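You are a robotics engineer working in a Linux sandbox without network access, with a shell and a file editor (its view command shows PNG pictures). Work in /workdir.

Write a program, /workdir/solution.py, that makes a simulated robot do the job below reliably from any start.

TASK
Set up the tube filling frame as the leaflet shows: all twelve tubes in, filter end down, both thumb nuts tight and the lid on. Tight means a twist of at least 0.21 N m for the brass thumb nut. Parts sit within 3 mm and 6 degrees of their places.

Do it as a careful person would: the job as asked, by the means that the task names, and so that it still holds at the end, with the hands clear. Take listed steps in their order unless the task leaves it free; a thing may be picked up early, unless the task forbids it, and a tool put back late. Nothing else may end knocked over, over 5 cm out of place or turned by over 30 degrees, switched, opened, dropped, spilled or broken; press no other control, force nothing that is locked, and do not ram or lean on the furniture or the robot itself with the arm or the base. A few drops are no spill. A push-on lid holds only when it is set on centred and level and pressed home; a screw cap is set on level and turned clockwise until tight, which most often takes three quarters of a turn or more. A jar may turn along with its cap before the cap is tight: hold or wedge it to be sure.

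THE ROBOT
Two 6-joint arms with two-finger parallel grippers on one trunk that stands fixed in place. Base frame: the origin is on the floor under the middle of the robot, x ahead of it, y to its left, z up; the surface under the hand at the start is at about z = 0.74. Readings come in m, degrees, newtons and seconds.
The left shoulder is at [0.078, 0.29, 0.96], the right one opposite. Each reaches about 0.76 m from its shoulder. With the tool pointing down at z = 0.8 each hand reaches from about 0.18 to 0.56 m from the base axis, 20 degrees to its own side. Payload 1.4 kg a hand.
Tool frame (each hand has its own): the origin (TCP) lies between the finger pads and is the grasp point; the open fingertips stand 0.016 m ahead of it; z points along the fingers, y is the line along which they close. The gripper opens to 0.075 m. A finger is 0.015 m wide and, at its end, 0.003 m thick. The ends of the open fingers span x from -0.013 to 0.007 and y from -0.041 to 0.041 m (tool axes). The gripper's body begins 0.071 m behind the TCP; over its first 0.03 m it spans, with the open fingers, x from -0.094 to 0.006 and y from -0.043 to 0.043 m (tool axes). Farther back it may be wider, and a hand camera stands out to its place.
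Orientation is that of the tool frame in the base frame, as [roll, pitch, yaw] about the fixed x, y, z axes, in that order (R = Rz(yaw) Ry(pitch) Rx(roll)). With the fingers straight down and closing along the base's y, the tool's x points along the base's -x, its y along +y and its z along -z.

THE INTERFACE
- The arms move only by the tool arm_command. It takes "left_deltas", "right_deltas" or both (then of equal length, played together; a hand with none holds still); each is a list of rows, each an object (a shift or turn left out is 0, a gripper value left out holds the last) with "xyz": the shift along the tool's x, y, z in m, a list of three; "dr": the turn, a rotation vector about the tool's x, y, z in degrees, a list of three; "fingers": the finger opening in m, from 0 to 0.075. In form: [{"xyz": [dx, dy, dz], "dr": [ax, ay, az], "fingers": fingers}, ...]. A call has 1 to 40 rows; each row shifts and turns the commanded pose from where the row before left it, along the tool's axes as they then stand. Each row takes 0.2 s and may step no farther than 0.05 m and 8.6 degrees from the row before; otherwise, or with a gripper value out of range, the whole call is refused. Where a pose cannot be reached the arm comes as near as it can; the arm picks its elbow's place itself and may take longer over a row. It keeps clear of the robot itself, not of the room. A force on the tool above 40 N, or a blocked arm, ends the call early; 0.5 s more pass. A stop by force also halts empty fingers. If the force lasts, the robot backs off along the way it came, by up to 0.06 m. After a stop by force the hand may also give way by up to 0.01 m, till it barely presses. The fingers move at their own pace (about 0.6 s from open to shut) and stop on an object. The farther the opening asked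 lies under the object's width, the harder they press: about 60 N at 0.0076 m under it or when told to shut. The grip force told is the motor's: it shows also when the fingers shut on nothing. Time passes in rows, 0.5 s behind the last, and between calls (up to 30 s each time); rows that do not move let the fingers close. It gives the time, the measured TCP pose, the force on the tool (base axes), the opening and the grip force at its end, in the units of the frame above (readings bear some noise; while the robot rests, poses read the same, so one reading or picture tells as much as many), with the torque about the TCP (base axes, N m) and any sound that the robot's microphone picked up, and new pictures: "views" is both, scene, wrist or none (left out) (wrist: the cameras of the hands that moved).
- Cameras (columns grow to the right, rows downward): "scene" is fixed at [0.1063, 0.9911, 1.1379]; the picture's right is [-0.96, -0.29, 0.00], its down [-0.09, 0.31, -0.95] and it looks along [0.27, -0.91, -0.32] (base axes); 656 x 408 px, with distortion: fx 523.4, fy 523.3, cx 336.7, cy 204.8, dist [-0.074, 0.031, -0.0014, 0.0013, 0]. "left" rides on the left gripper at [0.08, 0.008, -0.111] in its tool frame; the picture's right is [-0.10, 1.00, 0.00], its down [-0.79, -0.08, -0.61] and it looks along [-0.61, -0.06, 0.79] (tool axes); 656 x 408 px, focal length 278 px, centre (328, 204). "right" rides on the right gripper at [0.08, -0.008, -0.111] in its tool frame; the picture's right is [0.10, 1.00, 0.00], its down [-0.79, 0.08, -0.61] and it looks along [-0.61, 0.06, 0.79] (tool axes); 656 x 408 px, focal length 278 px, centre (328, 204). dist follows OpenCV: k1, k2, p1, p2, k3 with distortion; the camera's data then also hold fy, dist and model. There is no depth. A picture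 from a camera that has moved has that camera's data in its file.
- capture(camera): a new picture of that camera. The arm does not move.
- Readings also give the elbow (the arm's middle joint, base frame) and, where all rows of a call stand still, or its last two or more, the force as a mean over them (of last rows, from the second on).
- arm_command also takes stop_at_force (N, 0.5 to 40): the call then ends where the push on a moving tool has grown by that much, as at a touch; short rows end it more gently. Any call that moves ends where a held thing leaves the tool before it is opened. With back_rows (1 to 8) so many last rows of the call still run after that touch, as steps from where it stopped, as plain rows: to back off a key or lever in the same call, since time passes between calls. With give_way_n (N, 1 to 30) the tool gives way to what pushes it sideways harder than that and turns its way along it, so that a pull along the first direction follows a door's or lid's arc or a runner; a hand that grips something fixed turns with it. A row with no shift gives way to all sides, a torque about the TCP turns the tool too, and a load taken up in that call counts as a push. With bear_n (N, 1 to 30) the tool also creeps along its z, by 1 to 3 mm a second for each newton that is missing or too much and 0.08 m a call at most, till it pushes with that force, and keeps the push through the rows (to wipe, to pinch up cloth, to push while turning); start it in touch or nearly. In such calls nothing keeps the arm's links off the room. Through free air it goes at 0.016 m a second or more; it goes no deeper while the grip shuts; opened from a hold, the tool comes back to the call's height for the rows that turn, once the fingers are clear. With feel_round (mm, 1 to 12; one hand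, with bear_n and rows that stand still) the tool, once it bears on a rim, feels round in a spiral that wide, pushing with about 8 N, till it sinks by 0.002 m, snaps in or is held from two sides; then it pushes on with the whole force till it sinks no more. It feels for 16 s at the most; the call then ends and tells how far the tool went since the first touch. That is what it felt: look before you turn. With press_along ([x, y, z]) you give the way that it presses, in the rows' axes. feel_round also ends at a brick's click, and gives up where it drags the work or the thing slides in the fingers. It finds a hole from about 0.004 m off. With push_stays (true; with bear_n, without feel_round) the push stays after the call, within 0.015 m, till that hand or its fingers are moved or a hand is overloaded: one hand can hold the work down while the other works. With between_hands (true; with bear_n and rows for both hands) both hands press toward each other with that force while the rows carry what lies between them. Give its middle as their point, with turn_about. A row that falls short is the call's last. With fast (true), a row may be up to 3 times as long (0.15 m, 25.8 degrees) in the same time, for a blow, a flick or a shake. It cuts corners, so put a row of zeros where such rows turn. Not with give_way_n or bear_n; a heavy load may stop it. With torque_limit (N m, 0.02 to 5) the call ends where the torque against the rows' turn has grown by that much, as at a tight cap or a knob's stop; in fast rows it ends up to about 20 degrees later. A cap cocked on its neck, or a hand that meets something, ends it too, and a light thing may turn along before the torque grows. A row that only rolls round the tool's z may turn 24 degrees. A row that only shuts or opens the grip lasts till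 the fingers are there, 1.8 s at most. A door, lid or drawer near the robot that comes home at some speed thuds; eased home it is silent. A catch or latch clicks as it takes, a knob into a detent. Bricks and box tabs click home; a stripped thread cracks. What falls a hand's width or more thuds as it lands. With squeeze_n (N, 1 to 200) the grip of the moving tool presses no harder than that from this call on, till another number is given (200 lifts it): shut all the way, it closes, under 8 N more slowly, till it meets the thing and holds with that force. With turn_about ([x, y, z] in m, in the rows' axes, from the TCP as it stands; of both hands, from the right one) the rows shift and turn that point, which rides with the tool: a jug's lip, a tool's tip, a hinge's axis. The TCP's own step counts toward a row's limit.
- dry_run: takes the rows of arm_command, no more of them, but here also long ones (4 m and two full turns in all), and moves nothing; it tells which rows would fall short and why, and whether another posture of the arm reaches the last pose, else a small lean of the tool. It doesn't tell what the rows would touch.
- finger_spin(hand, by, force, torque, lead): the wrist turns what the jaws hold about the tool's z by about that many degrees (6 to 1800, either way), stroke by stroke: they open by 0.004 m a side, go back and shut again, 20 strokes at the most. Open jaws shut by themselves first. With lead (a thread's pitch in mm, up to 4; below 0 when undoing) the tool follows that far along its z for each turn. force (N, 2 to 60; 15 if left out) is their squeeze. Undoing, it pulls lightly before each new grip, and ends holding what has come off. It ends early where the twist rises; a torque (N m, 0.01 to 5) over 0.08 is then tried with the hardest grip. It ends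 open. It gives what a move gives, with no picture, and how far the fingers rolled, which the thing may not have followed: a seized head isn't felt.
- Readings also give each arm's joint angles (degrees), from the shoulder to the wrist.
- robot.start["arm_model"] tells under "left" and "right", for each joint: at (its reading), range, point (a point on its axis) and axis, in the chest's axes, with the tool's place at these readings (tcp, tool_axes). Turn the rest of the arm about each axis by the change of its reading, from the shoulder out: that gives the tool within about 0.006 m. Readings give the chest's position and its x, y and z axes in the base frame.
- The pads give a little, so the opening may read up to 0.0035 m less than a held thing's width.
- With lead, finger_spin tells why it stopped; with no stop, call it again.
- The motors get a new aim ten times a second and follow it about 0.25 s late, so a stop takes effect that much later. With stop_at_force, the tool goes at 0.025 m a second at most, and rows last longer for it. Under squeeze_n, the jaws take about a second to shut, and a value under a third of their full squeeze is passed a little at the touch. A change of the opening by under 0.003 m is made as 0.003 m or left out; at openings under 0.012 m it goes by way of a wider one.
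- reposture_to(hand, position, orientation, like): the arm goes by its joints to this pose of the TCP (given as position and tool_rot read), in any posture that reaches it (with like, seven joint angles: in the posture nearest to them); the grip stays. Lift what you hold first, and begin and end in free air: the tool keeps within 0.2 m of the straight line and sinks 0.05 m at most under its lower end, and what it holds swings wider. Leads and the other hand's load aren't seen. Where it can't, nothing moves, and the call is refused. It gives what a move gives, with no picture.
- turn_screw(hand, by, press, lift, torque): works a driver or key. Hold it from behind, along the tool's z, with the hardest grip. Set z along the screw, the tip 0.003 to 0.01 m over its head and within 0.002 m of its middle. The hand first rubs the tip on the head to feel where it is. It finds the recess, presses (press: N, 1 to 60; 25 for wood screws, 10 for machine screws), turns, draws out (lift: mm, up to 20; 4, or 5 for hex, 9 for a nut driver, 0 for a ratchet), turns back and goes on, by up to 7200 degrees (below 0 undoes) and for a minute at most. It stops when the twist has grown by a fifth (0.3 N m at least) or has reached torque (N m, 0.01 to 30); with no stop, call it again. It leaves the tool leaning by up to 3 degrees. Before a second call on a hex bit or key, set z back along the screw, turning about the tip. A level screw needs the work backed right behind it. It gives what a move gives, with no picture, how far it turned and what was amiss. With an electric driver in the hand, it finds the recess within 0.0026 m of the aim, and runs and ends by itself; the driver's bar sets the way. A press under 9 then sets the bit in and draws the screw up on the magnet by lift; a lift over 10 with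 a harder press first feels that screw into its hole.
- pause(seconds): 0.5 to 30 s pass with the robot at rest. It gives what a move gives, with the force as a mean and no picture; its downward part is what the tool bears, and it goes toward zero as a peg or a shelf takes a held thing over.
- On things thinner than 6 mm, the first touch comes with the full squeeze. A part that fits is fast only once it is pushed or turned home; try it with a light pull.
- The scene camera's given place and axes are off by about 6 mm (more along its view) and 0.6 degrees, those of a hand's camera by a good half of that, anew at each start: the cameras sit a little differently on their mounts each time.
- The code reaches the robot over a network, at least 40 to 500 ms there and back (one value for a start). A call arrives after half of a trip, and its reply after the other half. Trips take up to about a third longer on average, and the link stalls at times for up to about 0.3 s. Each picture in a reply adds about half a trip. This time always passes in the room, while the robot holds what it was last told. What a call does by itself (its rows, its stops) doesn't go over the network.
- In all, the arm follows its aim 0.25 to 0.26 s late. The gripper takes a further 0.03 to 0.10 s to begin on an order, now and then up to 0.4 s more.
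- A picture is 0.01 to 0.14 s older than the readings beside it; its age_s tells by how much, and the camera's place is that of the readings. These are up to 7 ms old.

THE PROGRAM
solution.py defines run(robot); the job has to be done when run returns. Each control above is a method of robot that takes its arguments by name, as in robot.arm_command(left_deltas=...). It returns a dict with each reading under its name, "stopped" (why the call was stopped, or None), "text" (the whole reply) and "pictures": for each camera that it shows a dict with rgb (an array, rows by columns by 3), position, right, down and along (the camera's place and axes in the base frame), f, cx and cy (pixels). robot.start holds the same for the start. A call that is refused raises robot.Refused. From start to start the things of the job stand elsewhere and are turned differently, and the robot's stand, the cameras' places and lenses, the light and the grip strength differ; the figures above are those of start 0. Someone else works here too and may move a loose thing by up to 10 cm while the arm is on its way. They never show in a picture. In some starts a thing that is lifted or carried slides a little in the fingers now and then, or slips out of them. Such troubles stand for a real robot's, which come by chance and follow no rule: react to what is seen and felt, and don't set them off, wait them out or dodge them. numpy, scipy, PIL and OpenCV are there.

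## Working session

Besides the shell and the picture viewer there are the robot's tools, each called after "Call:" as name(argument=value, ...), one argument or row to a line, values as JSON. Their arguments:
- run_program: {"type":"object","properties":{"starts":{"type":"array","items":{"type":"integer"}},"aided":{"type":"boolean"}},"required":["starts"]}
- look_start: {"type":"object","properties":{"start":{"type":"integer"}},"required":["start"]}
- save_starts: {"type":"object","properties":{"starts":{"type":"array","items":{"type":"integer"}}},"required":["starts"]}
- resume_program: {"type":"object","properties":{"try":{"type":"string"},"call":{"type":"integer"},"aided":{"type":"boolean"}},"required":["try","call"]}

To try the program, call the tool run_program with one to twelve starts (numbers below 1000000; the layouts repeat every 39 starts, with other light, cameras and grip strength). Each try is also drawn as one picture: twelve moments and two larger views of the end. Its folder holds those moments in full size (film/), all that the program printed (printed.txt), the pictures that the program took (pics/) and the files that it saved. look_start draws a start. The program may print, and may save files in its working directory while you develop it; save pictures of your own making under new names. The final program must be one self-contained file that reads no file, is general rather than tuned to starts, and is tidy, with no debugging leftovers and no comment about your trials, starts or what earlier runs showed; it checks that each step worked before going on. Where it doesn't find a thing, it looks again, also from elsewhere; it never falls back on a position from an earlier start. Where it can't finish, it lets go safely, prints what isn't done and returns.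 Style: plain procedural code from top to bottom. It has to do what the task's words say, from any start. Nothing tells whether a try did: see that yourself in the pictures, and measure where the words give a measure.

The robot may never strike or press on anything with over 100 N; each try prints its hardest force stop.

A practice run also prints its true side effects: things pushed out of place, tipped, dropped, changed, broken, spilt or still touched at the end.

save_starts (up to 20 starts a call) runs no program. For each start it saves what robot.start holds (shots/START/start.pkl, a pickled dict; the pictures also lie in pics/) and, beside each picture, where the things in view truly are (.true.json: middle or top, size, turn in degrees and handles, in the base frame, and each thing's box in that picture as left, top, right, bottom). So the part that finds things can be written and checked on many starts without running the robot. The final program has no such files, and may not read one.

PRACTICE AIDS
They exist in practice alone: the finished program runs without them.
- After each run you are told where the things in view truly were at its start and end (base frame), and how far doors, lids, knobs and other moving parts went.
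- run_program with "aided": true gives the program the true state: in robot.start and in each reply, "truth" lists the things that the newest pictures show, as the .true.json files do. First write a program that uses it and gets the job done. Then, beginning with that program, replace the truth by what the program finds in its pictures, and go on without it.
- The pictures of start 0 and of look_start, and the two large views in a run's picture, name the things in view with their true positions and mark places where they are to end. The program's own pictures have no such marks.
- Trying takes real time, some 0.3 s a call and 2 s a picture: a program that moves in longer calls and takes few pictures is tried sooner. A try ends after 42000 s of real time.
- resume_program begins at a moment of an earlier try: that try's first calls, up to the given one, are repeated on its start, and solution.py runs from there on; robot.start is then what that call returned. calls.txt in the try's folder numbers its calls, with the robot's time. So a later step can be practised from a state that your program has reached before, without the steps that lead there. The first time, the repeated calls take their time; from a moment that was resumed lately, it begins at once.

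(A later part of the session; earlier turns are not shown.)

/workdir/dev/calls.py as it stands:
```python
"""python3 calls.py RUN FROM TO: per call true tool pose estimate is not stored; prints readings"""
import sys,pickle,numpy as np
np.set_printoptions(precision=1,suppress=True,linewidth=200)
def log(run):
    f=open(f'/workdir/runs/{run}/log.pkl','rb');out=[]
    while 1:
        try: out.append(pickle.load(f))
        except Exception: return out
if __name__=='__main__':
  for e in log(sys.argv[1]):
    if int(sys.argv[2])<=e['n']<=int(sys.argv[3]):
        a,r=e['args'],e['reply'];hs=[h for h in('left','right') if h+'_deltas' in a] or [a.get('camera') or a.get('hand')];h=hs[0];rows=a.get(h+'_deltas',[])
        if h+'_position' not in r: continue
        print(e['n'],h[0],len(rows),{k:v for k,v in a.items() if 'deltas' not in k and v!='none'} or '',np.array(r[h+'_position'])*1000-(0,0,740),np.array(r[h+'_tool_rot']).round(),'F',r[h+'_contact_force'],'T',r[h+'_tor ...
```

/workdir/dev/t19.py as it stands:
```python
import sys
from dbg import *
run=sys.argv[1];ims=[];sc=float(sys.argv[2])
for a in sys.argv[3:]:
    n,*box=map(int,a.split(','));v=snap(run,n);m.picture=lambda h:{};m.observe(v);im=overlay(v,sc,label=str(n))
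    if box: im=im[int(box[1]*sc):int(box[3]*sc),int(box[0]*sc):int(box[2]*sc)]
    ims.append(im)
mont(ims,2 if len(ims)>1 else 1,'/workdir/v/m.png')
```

Call:
run_program(
  starts=[1026,1043,1049,1039,1044,1047,1034,1036,1050,1051,1052,1016],
)

```text
start 1026: the program ran to its end; ended at 482 s after 139 calls; force stops 0; side effects: none; picture: runs/050_start1026/film.png
truly, at the start (base frame, m): filling frame base middle [0.568, -0.079, 0.816], turned 3.0 degrees; red rubber pad middle [0.725, 0.27, 0.744], turned -89.0 degrees; white tube block middle [0.6, 0.227, 0.755], turned -101.0 degrees; cork-tipped tube middle [0.497, 0.296, 0.796], turned -98.0 degrees; cork-tipped tube middle [0.492, 0.264, 0.796], turned -98.0 degrees; cork-tipped tube middle [0.488, 0.233, 0.796], turned -98.0 degrees; cork-tipped tube middle [0.483, 0.201, 0.796], turned -98.0 degrees; cork-tipped tube middle [0.479, 0.169, 0.796], turned -98.0 degrees; cork-tipped tube middle [0.474, 0.138, 0.796], turned -98.0 degrees; cork-tipped tube middle [0.461, 0.301, 0.796], turned -98.0 degrees; cork-tipped tube middle [0.457, 0.27, 0.796], turned -98.0 degrees; cork-tipped tube middle [0.452, 0.238, 0.796], turned -98.0 degrees; cork-tipped tube middle [0.448, 0.206, 0.796], turned -98.0 degrees; cork-tipped tube middle [0.443, 0.174, 0.796], turned -98.0 degrees; cork-tipped tube middle [0.439, 0.143, 0.796], turned -98.0 degrees; black sleeve middle [0.403, 0.046, 0.775], turned 55.0 degrees
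truly, at the end (base frame, m): filling frame base middle [0.568, -0.079, 0.816], turned 3.0 degrees; red rubber pad middle [0.725, 0.27, 0.744], turned -89.0 degrees; white tube block middle [0.6, 0.227, 0.755], turned -101.0 degrees; cork-tipped tube middle [0.479, 0.169, 0.796], turned -98.0 degrees; cork-tipped tube middle [0.474, 0.138, 0.796], turned -98.0 degrees; cork-tipped tube middle [0.439, 0.143, 0.796], turned -98.0 degrees; black sleeve middle [0.703, 0.08, 0.775], turned 59.0 degrees; funnel tray middle [0.793, -0.281, 0.752], turned -4.0 degrees; yellow lid middle [0.55, -0.327, 0.755], turned 109.0 degrees; brass thumb nut middle [0.422, -0.276, 0.754], turned -132.0 degrees; brass thumb nut middle [0.642, -0.2, 0.754], turned -64.0 degrees; wooden tube rack middle [0.468, 0.219, 0.755], turned -98.0 degrees; lid middle [0.95, -0.52, 0.819], turned -105.0 degrees; tobacco tin middle [0.95, -0.52, 0.781], turned -105.0 degrees; lid middle [0.98, -0.4, 0.819], turned -80.0 degrees; tobacco tin middle [0.98, -0.4, 0.781], turned -80.0 degrees
FAILED the sleeve is nowhere to be seen
done to ['survey'] 139 calls 482 s 62 cpu 8 retries 294 MB

start 1043: the program ran to its end; ended at 2006 s after 855 calls; force stops 0; side effects: none; picture: runs/050_start1043/film.png
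truly, at the start (base frame, m): filling frame base middle [0.407, -0.212, 0.816], turned 87.0 degrees; red rubber pad middle [0.632, 0.096, 0.744], turned 90.0 degrees; white tube block middle [0.481, 0.572, 0.755], turned 25.0 degrees; cork-tipped tube middle [0.399, 0.354, 0.796], turned -87.0 degrees; cork-tipped tube middle [0.401, 0.322, 0.796], turned -87.0 degrees; cork-tipped tube middle [0.403, 0.29, 0.796], turned -87.0 degrees; cork-tipped tube middle [0.405, 0.258, 0.796], turned -87.0 degrees; cork-tipped tube middle [0.407, 0.226, 0.796], turned -87.0 degrees; cork-tipped tube middle [0.408, 0.195, 0.796], turned -87.0 degrees; cork-tipped tube middle [0.363, 0.352, 0.796], turned -87.0 degrees; cork-tipped tube middle [0.365, 0.32, 0.796], turned -87.0 degrees; cork-tipped tube middle [0.367, 0.288, 0.796], turned -87.0 degrees; cork-tipped tube middle [0.369, 0.256, 0.796], turned -87.0 degrees; cork-tipped tube middle [0.371, 0.224, 0.796], turned -87.0 degrees; cork-tipped tube middle [0.372, 0.192, 0.796], turned -87.0 degrees; black sleeve middle [0.538, 0.164, 0.775], turned 177.0 degrees
truly, at the end (base frame, m): filling frame base middle [0.371, -0.05, 0.816], turned 92.0 degrees; red rubber pad middle [0.37, -0.05, 0.76], turned 92.0 degrees; white tube block middle [0.371, -0.05, 0.779], turned -88.0 degrees; cork-tipped tube middle [0.356, -0.036, 0.814], turned -178.0 degrees; cork-tipped tube middle [0.355, -0.009, 0.814], turned -163.0 degrees; cork-tipped tube middle [0.354, 0.019, 0.814], turned -87.0 degrees; cork-tipped tube middle [0.387, -0.092, 0.814], turned -164.0 degrees; cork-tipped tube middle [0.36, -0.12, 0.814], turned -163.0 degrees; cork-tipped tube middle [0.358, -0.092, 0.814], turned -178.0 degrees; cork-tipped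 tube middle [0.385, -0.064, 0.814], turned -162.0 degrees; cork-tipped tube middle [0.357, -0.064, 0.814], turned -177.0 degrees; black sleeve middle [0.375, -0.162, 0.829], turned 141.0 degrees; funnel tray middle [0.371, -0.05, 0.877], turned -88.0 degrees; yellow lid middle [0.371, -0.051, 0.897], turned 93.0 degrees; brass thumb nut middle [0.366, 0.062, 0.889], turned -18.0 degrees; brass thumb nut middle [0.376, -0.162, 0.889], turned -46.0 degrees
done to ['lid'] 855 calls 2006 s 84 cpu 1 retries 373 MB

start 1049: the program ran to its end; ended at 1627 s after 767 calls; force stops 0; side effects: none; picture: runs/050_start1049/film.png
truly, at the start (base frame, m): filling frame base middle [0.495, 0.112, 0.816], turned -75.0 degrees; red rubber pad middle [0.763, 0.419, 0.744], turned 93.0 degrees; white tube block middle [0.512, 0.455, 0.755], turned -84.0 degrees; cork-tipped tube middle [0.43, 0.462, 0.796], turned -95.0 degrees; cork-tipped tube middle [0.427, 0.43, 0.796], turned -95.0 degrees; cork-tipped tube middle [0.425, 0.398, 0.796], turned -95.0 degrees; cork-tipped tube middle [0.422, 0.366, 0.796], turned -95.0 degrees; cork-tipped tube middle [0.419, 0.334, 0.796], turned -95.0 degrees; cork-tipped tube middle [0.416, 0.302, 0.796], turned -95.0 degrees; cork-tipped tube middle [0.394, 0.465, 0.796], turned -95.0 degrees; cork-tipped tube middle [0.392, 0.433, 0.796], turned -95.0 degrees; cork-tipped tube middle [0.389, 0.401, 0.796], turned -95.0 degrees; cork-tipped tube middle [0.386, 0.369, 0.796], turned -95.0 degrees; cork-tipped tube middle [0.383, 0.337, 0.796], turned -95.0 degrees; cork-tipped tube middle [0.38, 0.306, 0.796], turned -95.0 degrees; black sleeve middle [0.589, -0.138, 0.775], turned 61.0 degrees
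truly, at the end (base frame, m): filling frame base middle [0.409, 0.104, 0.816], turned -45.0 degrees; red rubber pad middle [0.409, 0.104, 0.76], turned -45.0 degrees; white tube block middle [0.408, 0.104, 0.779], turned 135.0 degrees; cork-tipped tube middle [0.349, 0.144, 0.814], turned -165.0 degrees; cork-tipped tube middle [0.369, 0.164, 0.814], turned -135.0 degrees; cork-tipped tube middle [0.368, 0.124, 0.814], turned -135.0 degrees; cork-tipped tube middle [0.389, 0.104, 0.814], turned -150.0 degrees; cork-tipped tube middle [0.408, 0.124, 0.814], turned -133.0 degrees; cork-tipped tube middle [0.428, 0.104, 0.814], turned -119.0 degrees; cork-tipped tube middle [0.389, 0.144, 0.814], turned -120.0 degrees; cork-tipped tube middle [0.408, 0.084, 0.814], turned -134.0 degrees; cork-tipped tube middle [0.428, 0.064, 0.814], turned -134.0 degrees; cork-tipped tube middle [0.447, 0.084, 0.814], turned -120.0 degrees; cork-tipped tube middle [0.448, 0.045, 0.814], turned 150.0 degrees; cork-tipped tube middle [0.468, 0.065, 0.814], turned -105.0 degrees; black sleeve middle [0.487, 0.024, 0.829], turned 85.0 degrees
done to ['lid'] 767 calls 1627 s 77 cpu 0 retries 367 MB

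start 1039: the program ran to its end; ended at 502 s after 237 calls; force stops 0; side effects: hw block is still touched; picture: runs/050_start1039/film.png
truly, at the start (base frame, m): filling frame base middle [0.579, 0.19, 0.816], turned 9.0 degrees; red rubber pad middle [0.704, 0.451, 0.744], turned 91.0 degrees; white tube block middle [0.604, 0.399, 0.755], turned -87.0 degrees; cork-tipped tube middle [0.483, 0.466, 0.796], turned -74.0 degrees; cork-tipped tube middle [0.492, 0.435, 0.796], turned -74.0 degrees; cork-tipped tube middle [0.501, 0.404, 0.796], turned -74.0 degrees; cork-tipped tube middle [0.509, 0.373, 0.796], turned -74.0 degrees; cork-tipped tube middle [0.518, 0.342, 0.796], turned -74.0 degrees; cork-tipped tube middle [0.527, 0.312, 0.796], turned -74.0 degrees; cork-tipped tube middle [0.449, 0.456, 0.796], turned -74.0 degrees; cork-tipped tube middle [0.457, 0.425, 0.796], turned -74.0 degrees; cork-tipped tube middle [0.466, 0.394, 0.796], turned -74.0 degrees; cork-tipped tube middle [0.475, 0.363, 0.796], turned -74.0 degrees; cork-tipped tube middle [0.483, 0.333, 0.796], turned -74.0 degrees; cork-tipped tube middle [0.492, 0.302, 0.796], turned -74.0 degrees; black sleeve middle [0.626, 0.097, 0.775], turned -79.0 degrees
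truly, at the end (base frame, m): filling frame base middle [0.409, 0.064, 0.816], turned 83.0 degrees; red rubber pad middle [0.409, 0.064, 0.76], turned -97.0 degrees; white tube block middle [0.403, 0.013, 0.908], turned -97.0 degrees; cork-tipped tube middle [0.483, 0.466, 0.796], turned -74.0 degrees; cork-tipped tube middle [0.492, 0.435, 0.796], turned -74.0 degrees; cork-tipped tube middle [0.501, 0.404, 0.796], turned -74.0 degrees; cork-tipped tube middle [0.509, 0.373, 0.796], turned -74.0 degrees; cork-tipped tube middle [0.518, 0.342, 0.796], turned -74.0 degrees; cork-tipped tube middle [0.527, 0.312, 0.796], turned -74.0 degrees; cork-tipped tube middle [0.449, 0.456, 0.796], turned -74.0 degrees; cork-tipped tube middle [0.457, 0.425, 0.796], turned -74.0 degrees; cork-tipped tube middle [0.466, 0.394, 0.796], turned -74.0 degrees; cork-tipped tube middle [0.475, 0.363, 0.796], turned -74.0 degrees; cork-tipped tube middle [0.483, 0.333, 0.796], turned -74.0 degrees; cork-tipped tube middle [0.492, 0.302, 0.796], turned -74.0 degrees; black sleeve middle [0.388, 0.331, 0.775], turned -60.0 degrees
FAILED no free air over the left hand's goal
done to ['pad'] 237 calls 502 s 44 cpu 8 retries 296 MB

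start 1044: the program ran to its end; ended at 2175 s after 943 calls; force stops 0; side effects: none; picture: runs/050_start1044/film.png
truly, at the start (base frame, m): filling frame base middle [0.512, -0.001, 0.816], turned -100.0 degrees; red rubber pad middle [0.658, 0.271, 0.744], turned 78.0 degrees; white tube block middle [0.517, 0.343, 0.755], turned -103.0 degrees; cork-tipped tube middle [0.364, 0.344, 0.796], turned -80.0 degrees; cork-tipped tube middle [0.37, 0.313, 0.796], turned -80.0 degrees; cork-tipped tube middle [0.375, 0.281, 0.796], turned -80.0 degrees; cork-tipped tube middle [0.381, 0.25, 0.796], turned -80.0 degrees; cork-tipped tube middle [0.387, 0.218, 0.796], turned -80.0 degrees; cork-tipped tube middle [0.393, 0.187, 0.796], turned -80.0 degrees; cork-tipped tube middle [0.328, 0.337, 0.796], turned -80.0 degrees; cork-tipped tube middle [0.334, 0.306, 0.796], turned -80.0 degrees; cork-tipped tube middle [0.34, 0.275, 0.796], turned -80.0 degrees; cork-tipped tube middle [0.346, 0.243, 0.796], turned -80.0 degrees; cork-tipped tube middle [0.352, 0.212, 0.796], turned -80.0 degrees; cork-tipped tube middle [0.357, 0.18, 0.796], turned -80.0 degrees; black sleeve middle [0.354, 0.01, 0.775], turned 116.0 degrees
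truly, at the end (base frame, m): filling frame base middle [0.427, 0.053, 0.816], turned -146.0 degrees; red rubber pad middle [0.427, 0.053, 0.76], turned 34.0 degrees; white tube block middle [0.427, 0.053, 0.779], turned 34.0 degrees; cork-tipped tube middle [0.423, 0.034, 0.814], turned -87.0 degrees; cork-tipped tube middle [0.401, 0.018, 0.814], turned -131.0 degrees; cork-tipped tube middle [0.431, 0.073, 0.814], turned -131.0 degrees; cork-tipped tube middle [0.407, 0.057, 0.814], turned -115.0 degrees; cork-tipped tube middle [0.384, 0.041, 0.814], turned -161.0 degrees; cork-tipped tube middle [0.361, 0.025, 0.814], turned -115.0 degrees; cork-tipped tube middle [0.493, 0.081, 0.814], turned -116.0 degrees; cork-tipped tube middle [0.47, 0.065, 0.814], turned -80.0 degrees; cork-tipped tube middle [0.477, 0.105, 0.814], turned -135.0 degrees; cork-tipped tube middle [0.447, 0.049, 0.814], turned -96.0 degrees; cork-tipped tube middle [0.454, 0.088, 0.814], turned -131.0 degrees; black sleeve middle [0.334, -0.009, 0.829], turned 109.0 degrees; black sleeve middle [0.52, 0.116, 0.829], turned 67.0 degrees
done to ['lid'] 943 calls 2175 s 90 cpu 2 retries 341 MB

start 1047: the program ran to its end; ended at 1780 s after 803 calls; force stops 0; side effects: none; picture: runs/050_start1047/film.png
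truly, at the start (base frame, m): filling frame base middle [0.579, 0.064, 0.816], turned -57.0 degrees; red rubber pad middle [0.707, 0.434, 0.744], turned 97.0 degrees; white tube block middle [0.548, 0.442, 0.755], turned 70.0 degrees; cork-tipped tube middle [0.378, 0.432, 0.796], turned -71.0 degrees; cork-tipped tube middle [0.388, 0.401, 0.796], turned -71.0 degrees; cork-tipped tube middle [0.399, 0.371, 0.796], turned -71.0 degrees; cork-tipped tube middle [0.409, 0.341, 0.796], turned -71.0 degrees; cork-tipped tube middle [0.42, 0.311, 0.796], turned -71.0 degrees; cork-tipped tube middle [0.43, 0.281, 0.796], turned -71.0 degrees; cork-tipped tube middle [0.344, 0.42, 0.796], turned -71.0 degrees; cork-tipped tube middle [0.354, 0.39, 0.796], turned -71.0 degrees; cork-tipped tube middle [0.365, 0.359, 0.796], turned -71.0 degrees; cork-tipped tube middle [0.375, 0.329, 0.796], turned -71.0 degrees; cork-tipped tube middle [0.386, 0.299, 0.796], turned -71.0 degrees; cork-tipped tube middle [0.396, 0.269, 0.796], turned -71.0 degrees; black sleeve middle [0.652, -0.127, 0.775], turned 71.0 degrees
truly, at the end (base frame, m): filling frame base middle [0.426, 0.092, 0.816], turned 22.0 degrees; red rubber pad middle [0.426, 0.092, 0.76], turned 22.0 degrees; white tube block middle [0.426, 0.092, 0.779], turned 22.0 degrees; cork-tipped tube middle [0.392, 0.063, 0.814], turned -87.0 degrees; cork-tipped tube middle [0.434, 0.11, 0.814], turned -67.0 degrees; cork-tipped tube middle [0.408, 0.1, 0.814], turned -136.0 degrees; cork-tipped tube middle [0.367, 0.053, 0.814], turned -84.0 degrees; cork-tipped tube middle [0.382, 0.089, 0.814], turned -158.0 degrees; cork-tipped tube middle [0.356, 0.079, 0.814], turned -113.0 degrees; cork-tipped tube middle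 [0.47, 0.095, 0.814], turned -83.0 degrees; cork-tipped tube middle [0.497, 0.105, 0.814], turned -103.0 degrees; cork-tipped tube middle [0.485, 0.131, 0.814], turned -143.0 degrees; cork-tipped tube middle [0.444, 0.084, 0.814], turned -84.0 degrees; cork-tipped tube middle [0.46, 0.12, 0.814], turned -84.0 degrees; cork-tipped tube middle [0.418, 0.074, 0.814], turned -68.0 degrees; black sleeve middle [0.322, 0.049, 0.829], turned 112.0 degrees
done to ['lid'] 803 calls 1780 s 80 cpu 1 retries 334 MB

start 1034: the program ran to its end; ended at 2098 s after 907 calls; force stops 0; side effects: none; picture: runs/050_start1034/film.png
truly, at the start (base frame, m): filling frame base middle [0.613, 0.108, 0.816], turned -174.0 degrees; red rubber pad middle [0.657, 0.412, 0.744], turned 106.0 degrees; white tube block middle [0.547, 0.213, 0.755], turned 179.0 degrees; cork-tipped tube middle [0.464, 0.492, 0.796], turned -76.0 degrees; cork-tipped tube middle [0.472, 0.461, 0.796], turned -76.0 degrees; cork-tipped tube middle [0.48, 0.43, 0.796], turned -76.0 degrees; cork-tipped tube middle [0.488, 0.399, 0.796], turned -76.0 degrees; cork-tipped tube middle [0.496, 0.368, 0.796], turned -76.0 degrees; cork-tipped tube middle [0.504, 0.337, 0.796], turned -76.0 degrees; cork-tipped tube middle [0.429, 0.484, 0.796], turned -76.0 degrees; cork-tipped tube middle [0.437, 0.453, 0.796], turned -76.0 degrees; cork-tipped tube middle [0.445, 0.422, 0.796], turned -76.0 degrees; cork-tipped tube middle [0.453, 0.391, 0.796], turned -76.0 degrees; cork-tipped tube middle [0.461, 0.36, 0.796], turned -76.0 degrees; cork-tipped tube middle [0.469, 0.329, 0.796], turned -76.0 degrees; black sleeve middle [0.419, 0.071, 0.775], turned -29.0 degrees
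truly, at the end (base frame, m): filling frame base middle [0.452, 0.049, 0.816], turned -110.0 degrees; red rubber pad middle [0.453, 0.049, 0.76], turned -109.0 degrees; white tube block middle [0.453, 0.049, 0.779], turned 71.0 degrees; cork-tipped tube middle [0.462, 0.12, 0.814], turned -124.0 degrees; cork-tipped tube middle [0.444, 0.067, 0.814], turned -125.0 degrees; cork-tipped tube middle [0.425, 0.014, 0.814], turned -124.0 degrees; cork-tipped tube middle [0.489, 0.11, 0.814], turned -109.0 degrees; cork-tipped tube middle [0.435, 0.041, 0.814], turned -124.0 degrees; cork-tipped tube middle [0.453, 0.093, 0.814], turned -79.0 degrees; cork-tipped tube middle [0.479, 0.084, 0.814], turned -109.0 degrees; cork-tipped tube middle [0.47, 0.058, 0.814], turned -125.0 degrees; cork-tipped tube middle [0.452, 0.005, 0.814], turned -139.0 degrees; cork-tipped tube middle [0.442, -0.021, 0.814], turned -124.0 degrees; cork-tipped tube middle [0.461, 0.032, 0.814], turned -116.0 degrees; cork-tipped tube middle [0.416, -0.012, 0.814], turned -124.0 degrees; black sleeve middle [0.49, 0.154, 0.829], turned -51.0 degrees
done to ['lid'] 907 calls 2098 s 92 cpu 0 retries 332 MB

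start 1036: the program ran to its end; ended at 1878 s after 817 calls; force stops 0; side effects: none; picture: runs/050_start1036/film.png
truly, at the start (base frame, m): filling frame base middle [0.525, 0.098, 0.816], turned 175.0 degrees; red rubber pad middle [0.749, 0.286, 0.744], turned -76.0 degrees; white tube block middle [0.616, 0.332, 0.755], turned -80.0 degrees; cork-tipped tube middle [0.5, 0.356, 0.796], turned -105.0 degrees; cork-tipped tube middle [0.492, 0.325, 0.796], turned -105.0 degrees; cork-tipped tube middle [0.484, 0.294, 0.796], turned -105.0 degrees; cork-tipped tube middle [0.475, 0.263, 0.796], turned -105.0 degrees; cork-tipped tube middle [0.467, 0.232, 0.796], turned -105.0 degrees; cork-tipped tube middle [0.459, 0.201, 0.796], turned -105.0 degrees; cork-tipped tube middle [0.465, 0.365, 0.796], turned -105.0 degrees; cork-tipped tube middle [0.457, 0.334, 0.796], turned -105.0 degrees; cork-tipped tube middle [0.449, 0.303, 0.796], turned -105.0 degrees; cork-tipped tube middle [0.441, 0.272, 0.796], turned -105.0 degrees; cork-tipped tube middle [0.433, 0.241, 0.796], turned -105.0 degrees; cork-tipped tube middle [0.424, 0.21, 0.796], turned -105.0 degrees; black sleeve middle [0.466, -0.06, 0.775], turned -36.0 degrees
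truly, at the end (base frame, m): filling frame base middle [0.417, 0.007, 0.816], turned -103.0 degrees; red rubber pad middle [0.417, 0.007, 0.76], turned -103.0 degrees; white tube block middle [0.417, 0.007, 0.779], turned -103.0 degrees; cork-tipped tube middle [0.418, 0.079, 0.814], turned -132.0 degrees; cork-tipped tube middle [0.412, 0.051, 0.814], turned -117.0 degrees; cork-tipped tube middle [0.406, 0.024, 0.814], turned -128.0 degrees; cork-tipped tube middle [0.446, 0.073, 0.814], turned -118.0 degrees; cork-tipped tube middle [0.4, -0.003, 0.814], turned -117.0 degrees; cork-tipped tube middle [0.439, 0.045, 0.814], turned -118.0 degrees; cork-tipped tube middle [0.433, 0.018, 0.814], turned -141.0 degrees; cork-tipped tube middle [0.394, -0.03, 0.814], turned -117.0 degrees; cork-tipped tube middle [0.427, -0.009, 0.814], turned -132.0 degrees; cork-tipped tube middle [0.388, -0.057, 0.814], turned -117.0 degrees; cork-tipped tube middle [0.421, -0.037, 0.814], turned -178.0 degrees; cork-tipped tube middle [0.415, -0.064, 0.814], turned -133.0 degrees; black sleeve middle [0.442, 0.116, 0.829], turned -16.0 degrees
done to ['lid'] 817 calls 1878 s 99 cpu 0 retries 366 MB

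start 1050: the program ran to its end; ended at 2217 s after 986 calls; force stops 0; side effects: none; picture: runs/050_start1050/film.png
truly, at the start (base frame, m): filling frame base middle [0.551, -0.001, 0.816], turned -72.0 degrees; red rubber pad middle [0.776, 0.224, 0.744], turned -112.0 degrees; white tube block middle [0.641, 0.343, 0.755], turned -84.0 degrees; cork-tipped tube middle [0.525, 0.344, 0.796], turned -98.0 degrees; cork-tipped tube middle [0.52, 0.313, 0.796], turned -98.0 degrees; cork-tipped tube middle [0.516, 0.281, 0.796], turned -98.0 degrees; cork-tipped tube middle [0.511, 0.249, 0.796], turned -98.0 degrees; cork-tipped tube middle [0.507, 0.217, 0.796], turned -98.0 degrees; cork-tipped tube middle [0.503, 0.186, 0.796], turned -98.0 degrees; cork-tipped tube middle [0.489, 0.349, 0.796], turned -98.0 degrees; cork-tipped tube middle [0.485, 0.318, 0.796], turned -98.0 degrees; cork-tipped tube middle [0.48, 0.286, 0.796], turned -98.0 degrees; cork-tipped tube middle [0.476, 0.254, 0.796], turned -98.0 degrees; cork-tipped tube middle [0.471, 0.222, 0.796], turned -98.0 degrees; cork-tipped tube middle [0.467, 0.191, 0.796], turned -98.0 degrees; black sleeve middle [0.442, -0.036, 0.775], turned 52.0 degrees
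truly, at the end (base frame, m): filling frame base middle [0.458, -0.01, 0.816], turned -90.0 degrees; red rubber pad middle [0.458, -0.01, 0.76], turned -90.0 degrees; white tube block middle [0.458, -0.01, 0.779], turned -90.0 degrees; cork-tipped tube middle [0.444, 0.061, 0.814], turned 165.0 degrees; cork-tipped tube middle [0.444, 0.033, 0.814], turned -179.0 degrees; cork-tipped tube middle [0.444, 0.005, 0.814], turned -180.0 degrees; cork-tipped tube middle [0.444, -0.023, 0.814], turned -165.0 degrees; cork-tipped tube middle [0.472, 0.033, 0.814], turned -165.0 degrees; cork-tipped tube middle [0.472, 0.061, 0.814], turned -150.0 degrees; cork-tipped tube middle [0.472, 0.005, 0.814], turned -164.0 degrees; cork-tipped tube middle [0.444, -0.051, 0.814], turned -119.0 degrees; cork-tipped tube middle [0.445, -0.079, 0.814], turned -134.0 degrees; cork-tipped tube middle [0.472, -0.051, 0.814], turned -134.0 degrees; cork-tipped tube middle [0.472, -0.023, 0.814], turned -120.0 degrees; black sleeve middle [0.457, 0.103, 0.829], turned 81.0 degrees; black sleeve middle [0.459, -0.122, 0.829], turned -16.0 degrees
done to ['lid'] 986 calls 2217 s 105 cpu 0 retries 352 MB

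start 1051: the program ran to its end; ended at 2173 s after 948 calls; force stops 0; side effects: none; picture: runs/050_start1051/film.png
truly, at the start (base frame, m): filling frame base middle [0.583, -0.071, 0.816], turned -128.0 degrees; red rubber pad middle [0.761, 0.199, 0.744], turned -96.0 degrees; white tube block middle [0.603, 0.253, 0.755], turned -96.0 degrees; cork-tipped tube middle [0.456, 0.296, 0.796], turned -83.0 degrees; cork-tipped tube middle [0.46, 0.265, 0.796], turned -83.0 degrees; cork-tipped tube middle [0.464, 0.233, 0.796], turned -83.0 degrees; cork-tipped tube middle [0.467, 0.201, 0.796], turned -83.0 degrees; cork-tipped tube middle [0.471, 0.169, 0.796], turned -83.0 degrees; cork-tipped tube middle [0.475, 0.138, 0.796], turned -83.0 degrees; cork-tipped tube middle [0.42, 0.292, 0.796], turned -83.0 degrees; cork-tipped tube middle [0.424, 0.26, 0.796], turned -83.0 degrees; cork-tipped tube middle [0.428, 0.229, 0.796], turned -83.0 degrees; cork-tipped tube middle [0.432, 0.197, 0.796], turned -83.0 degrees; cork-tipped tube middle [0.436, 0.165, 0.796], turned -83.0 degrees; cork-tipped tube middle [0.439, 0.133, 0.796], turned -83.0 degrees; black sleeve middle [0.415, -0.4, 0.775], turned -19.0 degrees
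truly, at the end (base frame, m): filling frame base middle [0.4, -0.073, 0.816], turned -94.0 degrees; red rubber pad middle [0.4, -0.073, 0.76], turned -94.0 degrees; white tube block middle [0.4, -0.073, 0.779], turned 87.0 degrees; cork-tipped tube middle [0.413, -0.088, 0.814], turned -154.0 degrees; cork-tipped tube middle [0.385, -0.086, 0.814], turned -138.0 degrees; cork-tipped tube middle [0.417, -0.032, 0.814], turned -154.0 degrees; cork-tipped tube middle [0.418, -0.004, 0.814], turned -171.0 degrees; cork-tipped tube middle [0.388, -0.03, 0.814], turned -108.0 degrees; cork-tipped tube middle [0.39, -0.002, 0.814], turned -93.0 degrees; cork-tipped tube middle [0.41, -0.143, 0.814], turned -124.0 degrees; cork-tipped tube middle [0.382, -0.142, 0.814], turned -139.0 degrees; cork-tipped tube middle [0.412, -0.116, 0.814], turned -154.0 degrees; cork-tipped tube middle [0.384, -0.114, 0.814], turned -154.0 degrees; cork-tipped tube middle [0.387, -0.058, 0.814], turned -108.0 degrees; black sleeve middle [0.407, 0.039, 0.829], turned 51.0 degrees; black sleeve middle [0.393, -0.185, 0.829], turned -125.0 degrees
done to ['lid'] 948 calls 2173 s 102 cpu 0 retries 344 MB

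start 1052: the program ran to its end; ended at 428 s after 206 calls; force stops 1, the hardest at 40 N; side effects: none; picture: runs/050_start1052/film.png
truly, at the start (base frame, m): filling frame base middle [0.564, -0.078, 0.816], turned 73.0 degrees; red rubber pad middle [0.71, 0.293, 0.744], turned -113.0 degrees; white tube block middle [0.533, 0.35, 0.755], turned -92.0 degrees; cork-tipped tube middle [0.418, 0.204, 0.796], turned -85.0 degrees; cork-tipped tube middle [0.421, 0.173, 0.796], turned -85.0 degrees; cork-tipped tube middle [0.424, 0.141, 0.796], turned -85.0 degrees; cork-tipped tube middle [0.427, 0.109, 0.796], turned -85.0 degrees; cork-tipped tube middle [0.43, 0.077, 0.796], turned -85.0 degrees; cork-tipped tube middle [0.433, 0.045, 0.796], turned -85.0 degrees; cork-tipped tube middle [0.383, 0.201, 0.796], turned -85.0 degrees; cork-tipped tube middle [0.386, 0.169, 0.796], turned -85.0 degrees; cork-tipped tube middle [0.389, 0.137, 0.796], turned -85.0 degrees; cork-tipped tube middle [0.392, 0.105, 0.796], turned -85.0 degrees; cork-tipped tube middle [0.395, 0.074, 0.796], turned -85.0 degrees; cork-tipped tube middle [0.398, 0.042, 0.796], turned -85.0 degrees; black sleeve middle [0.38, -0.06, 0.775], turned 42.0 degrees
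truly, at the end (base frame, m): filling frame base middle [0.397, 0.419, 0.816], turned 102.0 degrees; red rubber pad middle [0.397, 0.419, 0.76], turned -78.0 degrees; white tube block middle [0.533, 0.12, 0.755], turned 80.0 degrees; cork-tipped tube middle [0.398, 0.208, 0.796], turned -85.0 degrees; cork-tipped tube middle [0.401, 0.176, 0.796], turned -85.0 degrees; cork-tipped tube middle [0.404, 0.144, 0.796], turned -85.0 degrees; cork-tipped tube middle [0.406, 0.112, 0.796], turned -85.0 degrees; cork-tipped tube middle [0.41, 0.081, 0.796], turned -84.0 degrees; cork-tipped tube middle [0.413, 0.049, 0.796], turned -84.0 degrees; cork-tipped tube middle [0.362, 0.205, 0.796], turned -85.0 degrees; cork-tipped tube middle [0.365, 0.173, 0.796], turned -85.0 degrees; cork-tipped tube middle [0.368, 0.141, 0.796], turned -85.0 degrees; cork-tipped tube middle [0.37, 0.109, 0.796], turned -85.0 degrees; cork-tipped tube middle [0.374, 0.077, 0.796], turned -84.0 degrees; cork-tipped tube middle [0.377, 0.045, 0.796], turned -84.0 degrees; black sleeve middle [0.38, -0.06, 0.775], turned 42.0 degrees
FAILED no free air over the left hand's goal
done to ['pad'] 206 calls 428 s 41 cpu 9 retries 341 MB

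start 1016: the program ran to its end; ended at 1942 s after 724 calls; force stops 0; side effects: none; picture: runs/050_start1016/film.png
truly, at the start (base frame, m): filling frame base middle [0.384, 0.164, 0.816], turned 88.0 degrees; red rubber pad middle [0.585, 0.437, 0.744], turned -89.0 degrees; white tube block middle [0.504, 0.476, 0.755], turned -90.0 degrees; cork-tipped tube middle [0.387, 0.512, 0.796], turned -113.0 degrees; cork-tipped tube middle [0.374, 0.483, 0.796], turned -113.0 degrees; cork-tipped tube middle [0.362, 0.454, 0.796], turned -113.0 degrees; cork-tipped tube middle [0.349, 0.424, 0.796], turned -113.0 degrees; cork-tipped tube middle [0.336, 0.395, 0.796], turned -113.0 degrees; cork-tipped tube middle [0.324, 0.365, 0.796], turned -113.0 degrees; cork-tipped tube middle [0.354, 0.527, 0.796], turned -113.0 degrees; cork-tipped tube middle [0.341, 0.497, 0.796], turned -113.0 degrees; cork-tipped tube middle [0.328, 0.468, 0.796], turned -113.0 degrees; cork-tipped tube middle [0.316, 0.439, 0.796], turned -113.0 degrees; cork-tipped tube middle [0.303, 0.409, 0.796], turned -113.0 degrees; cork-tipped tube middle [0.291, 0.38, 0.796], turned -113.0 degrees; black sleeve middle [0.433, -0.269, 0.775], turned -169.0 degrees
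truly, at the end (base frame, m): filling frame base middle [0.363, 0.133, 0.816], turned 81.0 degrees; red rubber pad middle [0.363, 0.133, 0.76], turned 81.0 degrees; white tube block middle [0.363, 0.133, 0.779], turned 81.0 degrees; cork-tipped tube middle [0.359, 0.205, 0.814], turned -159.0 degrees; cork-tipped tube middle [0.351, 0.149, 0.814], turned -129.0 degrees; cork-tipped tube middle [0.387, 0.2, 0.814], turned -114.0 degrees; cork-tipped tube middle [0.342, 0.094, 0.814], turned -129.0 degrees; cork-tipped tube middle [0.379, 0.144, 0.814], turned 172.0 degrees; cork-tipped tube middle [0.338, 0.066, 0.814], turned -128.0 degrees; cork-tipped tube middle [0.355, 0.177, 0.814], turned 171.0 degrees; cork-tipped tube middle [0.346, 0.122, 0.814], turned 155.0 degrees; cork-tipped tube middle [0.383, 0.173, 0.814], turned 171.0 degrees; cork-tipped tube middle [0.374, 0.117, 0.814], turned 157.0 degrees; cork-tipped tube middle [0.37, 0.089, 0.814], turned 141.0 degrees; cork-tipped tube middle [0.366, 0.062, 0.814], turned -129.0 degrees; black sleeve middle [0.38, 0.244, 0.829], turned -115.0 degrees
done to ['lid'] 724 calls 1942 s 77 cpu 1 retries 334 MB
```

```bash
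cd /workdir; cut -c1-170 runs/050_start1026/trace.txt | head -60; echo ......; cut -c1-170 runs/050_start1039/trace.txt | tail -62 | head -44
```

```text
c17 p16 t67  persist station_base
c17 p16 t67   tow_or_clear base ((-112,[-0.5  0.9],#13),(112,[-0.5 -0.9],#11),(112,[-1.  -0.3],#11)) (sleeve 1)
c17 p16 t67    pick left sleeve 1 (<-5,0,55>,<-5,0,55>)
c19 p17 t92      see l 15 bad:  
c22 p17 t99     grip left sleeve 1
c23 p17 t103      = None open 21.3 grip 15.9 F [-1.2, 0.3, 2.5] T [-0.03, 0.0, 0.02]
c25 p18 t107      see l 15 bad:   held sleeve 1 ok [411.7  49.5  85.6]
c25 p18 t107    put_on_table left sleeve 1 {} #550
c26 p18 t114       ! heard: thud | stopped in row 26 (left hand): the held thing left the tool; the commanded pose is now the measured one
c26 p18 t114     RAISE stopped in row 26 (left hand): the held thing left the tool; the comma
c26 p18 t114   PRINT Trying again: stopped in row 26 (left hand): the h
c26 p18 t114   recover
c26 p18 t114    forget sleeve 1
c28 p18 t116   search sleeve 1
c29 p19 t119     see l 8 bad:  
c30 p20 t121     see l 15 bad: s2 t1 tray 
c30 p20 t121    detect (,) sleeve 1 [448.3 416.8] 170 ()
c30 p20 t121     = 0
c31 p21 t125     see l 11 bad:  
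c31 p21 t125    detect (,,) sleeve 1 [448.3 416.8] 170 ()
c31 p21 t125     = 0
c32 p22 t128     see l 14 bad:  
c32 p22 t128    detect (,,,) sleeve 1 [448.3 416.8] 220 ()
c32 p22 t128     = 0
c33 p23 t133     see l 4 bad:  
c33 p23 t133    detect (,,,) sleeve 1 [448.3 416.8] 280 ()
c33 p23 t133     = 0
c34 p24 t136     see l 12 bad:  
c34 p24 t136    detect (,,,) sleeve 1 [448.3 416.8] 360 ()
c34 p24 t136     = 0
c35 p25 t141     see r 9 bad:  
c35 p25 t141    detect (,,,) sleeve 1 [448.3 416.8] 760 ()
c35 p25 t141     = 0
c36 p26 t144     see r 15 bad:  
c36 p26 t144    detect (,,,) sleeve 1 [448.3 416.8] 760 ()
c36 p26 t144     = 0.7
c36 p26 t144    confirm sleeve 1
c37 p27 t149     detect ({}) sleeve 1 [ 320.1 -122.2] 130 ()
c37 p27 t149      = 0
c37 p27 t149      see r 9 bad: s1 
c38 p28 t151     detect ({}) sleeve 1 [ 320.  -122.2] 130 ()
c38 p28 t151      = 0
c38 p28 t151      see r 12 bad: s1 
c38 p28 t151     forget sleeve 1
c39 p29 t155     see l 9 bad:  
c39 p29 t155    detect (,,,) sleeve 1 [448.3 416.8] 760 ()
c39 p29 t155     = 0.8
c39 p29 t155    confirm sleeve 1
c40 p30 t160     detect ({}) sleeve 1 [ 321.2 -118.6] 130 ()
c40 p30 t160      = 0
c40 p30 t160      see r 2 bad: s1 
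c41 p31 t164     detect ({}) sleeve 1 [ 321.  -118.6] 130 ()
c41 p31 t164      = 0
c41 p31 t164      see r 17 bad: s1 
c41 p31 t164     forget sleeve 1
c42 p32 t168     see l 11 bad:  
c42 p32 t168    detect (,,,) sleeve 1 [448.3 416.8] 760 ()
c42 p32 t168     = 0.7
c42 p32 t168    confirm sleeve 1
c43 p33 t172     detect ({}) sleeve 1 [ 320.9 -121.4] 130 ()
......
c194 p52 t453    watch_over left block <0,0,24>
c195 p53 t458      see r 14 bad: block t1 t5  held block BAD [401.3  72.3 179.3]
c196 p53 t460    thread left block <0,0,24>
c199 p54 t462      see l 3 bad:   held block ok [405.6  69.4 153.7]
c199 p54 t462     watch_over left block <0,0,24>
c200 p55 t462       see r 13 bad: block t1 tray  held block BAD [405.6  69.4 153.7]
c202 p56 t464      see l 3 bad:   held block ok [405.4  69.1 154.8]
c202 p56 t464      err block [0.2 0.5 3.3] side 1.1 top 3.7 F [ 5.5 -1.1 -4.6]
c203 p57 t467      see l 3 bad:   held block ok [405.5  66.9 140. ]
c203 p57 t467     watch_over left block <0,0,24>
c204 p58 t467       see r 13 bad: block tray  held block BAD [405.5  66.9 140. ]
c204 p58 t467      err block [  1.5  -1.3 -11.6] side 2.8 top -0.6 F [ 4.8 -0.1  3.2]
c208 p59 t473      see l 3 bad:   held block ok [406.5  68.9 155.5]
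c208 p59 t473     watch_over left block <0,0,24>
c209 p60 t473       see r 13 bad: block t5 t8 tray  held block BAD [406.5  68.9 155.5]
c211 p61 t474      see l 3 bad:   held block ok [404.8  70.2 154.5]
c217 p62 t479      see l 3 bad:   held block ok [405.7  68.9 154. ]
c219 p63 t480      see l 3 bad:   held block ok [405.4  68.7 154.8]
c219 p63 t480      err block [0.5 0.1 3.2] side 0.6 top 3.3 F [ 4.7 -1.1 -3.9]
c220 p64 t483      see l 3 bad:   held block ok [403.4  68.6 142.7]
c220 p64 t483     watch_over left block <0,0,24>
c221 p65 t483       see r 13 bad: block tray  held block BAD [403.4  68.6 142.7]
c221 p65 t483      err block [-1.2 -1.1 -8.9] side 3.1 top -1.6 F [3.4 0.6 4.5]
c225 p66 t488      see l 3 bad: nut2  held block ok [406.2  69.3 155.6]
c225 p66 t488     watch_over left block <0,0,24>
c226 p67 t488       see r 15 bad: block tray  held block BAD [406.2  69.3 155.6]
c226 p67 t488      err block [0.8 1.  4. ] side 1.8 top 4.4 F [-0.  -0.4 -2.1]
c227 p68 t491      see l 2 bad:   held block ok [406.7  68.3 141.5]
c227 p68 t491     watch_over left block <0,0,24>
c228 p69 t491       see r 13 bad: block tray  held block BAD [406.7  68.3 141.5]
c228 p69 t491      err block [  1.8   0.4 -10.1] side 2.3 top -2.2 F [-6.5  0.9  4.5]
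c233 p70 t497      see l 2 bad:   held block ok [405.7  69.4 156.3]
c233 p70 t497     watch_over left block <0,0,24>
c234 p71 t497       see r 14 bad: block t5 tray  held block BAD [405.7  69.4 156.3]
c234 p71 t497      err block [0.3 0.8 4.7] side 1.2 top 5.5 F [-0.3  1.1 -1.4]
c235 p72 t500      see l 2 bad:   held block ok [405.7  69.1 141.3]
c235 p72 t500     watch_over left block <0,0,24>
c236 p73 t500       see r 13 bad: block tray  held block BAD [405.7  69.1 141.3]
c236 p73 t500      err block [  0.5   0.6 -10.3] side 1.1 top -1.2 F [ 5.3 -1.5  5.6]
c237 p73 t502     RAISE the left arm can't reach there
c237 p73 t502   PRINT Trying again: the left arm can't reach there
c237 p73 t502   recover
c237 p73 t502    RAISE no free air over the left hand's goal
c237 p73 t502   PRINT Trying again: no free air over the left hand's goa
```

```bash
cd /workdir; cut -c1-190 runs/050_start1052/trace.txt | tail -72 | head -56
```

```text
c151 p41 t336      see l 2 bad:   held pad ok [405.7 420.4 155.2]
c155 p41 t340      err pad [1.4 0.1 3.3] side 1.4 top 3.4 F [ 5.3 -0.8 -1.6]
c156 p42 t343      see l 2 bad:   held pad ok [405.6 420.  149.1]
c156 p42 t343     watch_over left pad <0,0,16>
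c157 p43 t343       see r 9 bad:   held pad ok [405.2 420.4 150.5]
c157 p43 t343      err pad [ 1.3  0.4 -0.8] side 1.4 top -0.4 F [-1.5  0.6 23.5]
c163 p44 t349      see l 2 bad:   held pad ok [403.9 419.7 154.4]
c163 p44 t349     watch_over left pad <0,0,16>
c164 p45 t349       see r 9 bad:   held pad ok [403.4 420.2 153. ]
c166 p46 t350      see l 2 bad:   held pad ok [403.3 419.1 154.6]
c166 p46 t350      err pad [-1.  -0.2  3.2] side 1.1 top 3.4 F [ 5.3 -0.7 -1.1]
c167 p47 t353      see l 2 bad:   held pad ok [401.5 418.9 149.2]
c167 p47 t353     watch_over left pad <0,0,16>
c168 p48 t353       see r 9 bad:   held pad ok [401.3 419.2 150.6]
c168 p48 t353      err pad [-2.8  0.5 -0.8] side 3.0 top -0.5 F [-1.3  1.4 22.1]
c171 p49 t356      see l 1 bad: pad  held pad BAD [405.1 419.8 154.2]
c172 p50 t359      see r 5 bad:   held pad ok [403.5 420.2 153.9]
c172 p50 t359     watch_over left pad <0,0,16>
c173 p51 t361       see r 13 bad:   held pad ok [403.4 420.4 153.4]
c175 p52 t362      see l 2 bad:   held pad ok [405.5 419.9 155.1]
c175 p52 t362      err pad [ 1.4 -0.3  3.8] side 2.0 top 4.3 F [-1.6 -0.3 -2.6]
c176 p53 t365      see l 2 bad:   held pad ok [405.9 421.  144.2]
c176 p53 t365     watch_over left pad <0,0,16>
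c177 p54 t365       see r 13 bad:   held pad ok [406.2 421.1 143.7]
c177 p54 t365      err pad [ 2.4  0.6 -7.7] side 4.3 top -0.1 F [-0.8 -0.2  2.7]
c180 p55 t369      see l 2 bad:   held pad ok [404.6 419.5 155.6]
c180 p55 t369     watch_over left pad <0,0,16>
c181 p56 t369       see r 13 bad:   held pad ok [404.7 419.3 154.6]
c181 p56 t369      err pad [ 0.4 -0.5  3.3] side 0.7 top 4.2 F [ 2.4 -0.8 -2.5]
c182 p57 t372      see l 2 bad:   held pad ok [404.9 420.  139.3]
c182 p57 t372     watch_over left pad <0,0,16>
c183 p58 t372       see r 13 bad:   held pad ok [404.9 420.1 138.7]
c183 p58 t372      err pad [  0.7   0.1 -12.6] side 0.8 top -11.7 F [-0.3  0.3  0.6]
c183 p58 t372     err pad [  0.7   0.1 -12.6] side 0.8 top -11.7 F [-0.3  0.3  0.6]
c184 p58 t378    let_go left pad base <404,420,16> #6
c186 p59 t382      see l 2 bad:  
c186 p59 t382  persist advance block
c186 p59 t382   pick right block (<29,-1,24>,<29,-1,24>)
c187 p60 t386     see r 14 bad:  
c192 p60 t393    grip right block
c193 p60 t395     = None open 56.3 grip 53.8 F [-0.3, -1.5, 5.2] T [-0.14, 0.21, 0.14]
c196 p62 t399     see r 0 bad: block  held block BAD [325.5 164.1 155.6]
c198 p63 t406     see l 18 bad:   held block ok [323.9 167.  157.3]
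c198 p63 t406   put_in_frame right block
c198 p63 t406   put_on_table right block {}
c199 p64 t412     see r 7 bad: block t10 t11 t9  held block BAD [542.8 124.7 104.2]
c203 p64 t418    let_go right block None <540,120,0> #6
c205 p65 t422      see r 10 bad: t12 t5 
c205 p65 t422   pick left block (<-2,0,22>,<-2,0,22>)
c206 p65 t428    RAISE no free way for the left hand
c206 p65 t428   PRINT Trying again: no free way for the left hand
c206 p65 t428   recover
c206 p65 t428    RAISE no free air over the left hand's goal
c206 p65 t428   PRINT Trying again: no free air over the left hand's goa
c206 p65 t428   recover
c206 p65 t428    RAISE no free air over the left hand's goal
```

```bash
cd /workdir/dev; export PYTHONPATH=.:$PYTHONPATH; python3 calls.py 050_start1026 24 28; python3 t19.py 050_start1026 0.8 19 20 21 23 24 27
```

```text
24 l 5  [399.4  53.7  64.9] [-177.   18.  146.] F [1.4, -1.2, -2.8] T [-0.06, -0.02, 0.04] o21.3 15.9 
25 l 8 {'views': 'wrist'} [401.9  53.8 137. ] [-177.   18.  146.] F [-0.4, -0.7, -2.5] T [-0.06, 0.0, 0.02] o21.3 16.2 
26 l 30 {'views': 'wrist'} [437.7 407.8 191.2] [ 180.   23. -159.] F [0.2, -0.4, 0.5] T [0.0, 0.06, 0.02] o0.0 44.2 stopped in row 26 (left hand): the held 
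27 l 2  [438.  408.  191.2] [ 180.   23. -159.] F [-0.9, -0.4, -0.8] T [0.02, -0.03, 0.01] o0.0 44.2 
28 r 2  [ 229.1 -439.8  271.8] [-179.   -0.  145.] F [0.7, 0.0, -0.5] T [-0.01, 0.03, 0.02] o0.0 45.0 
```

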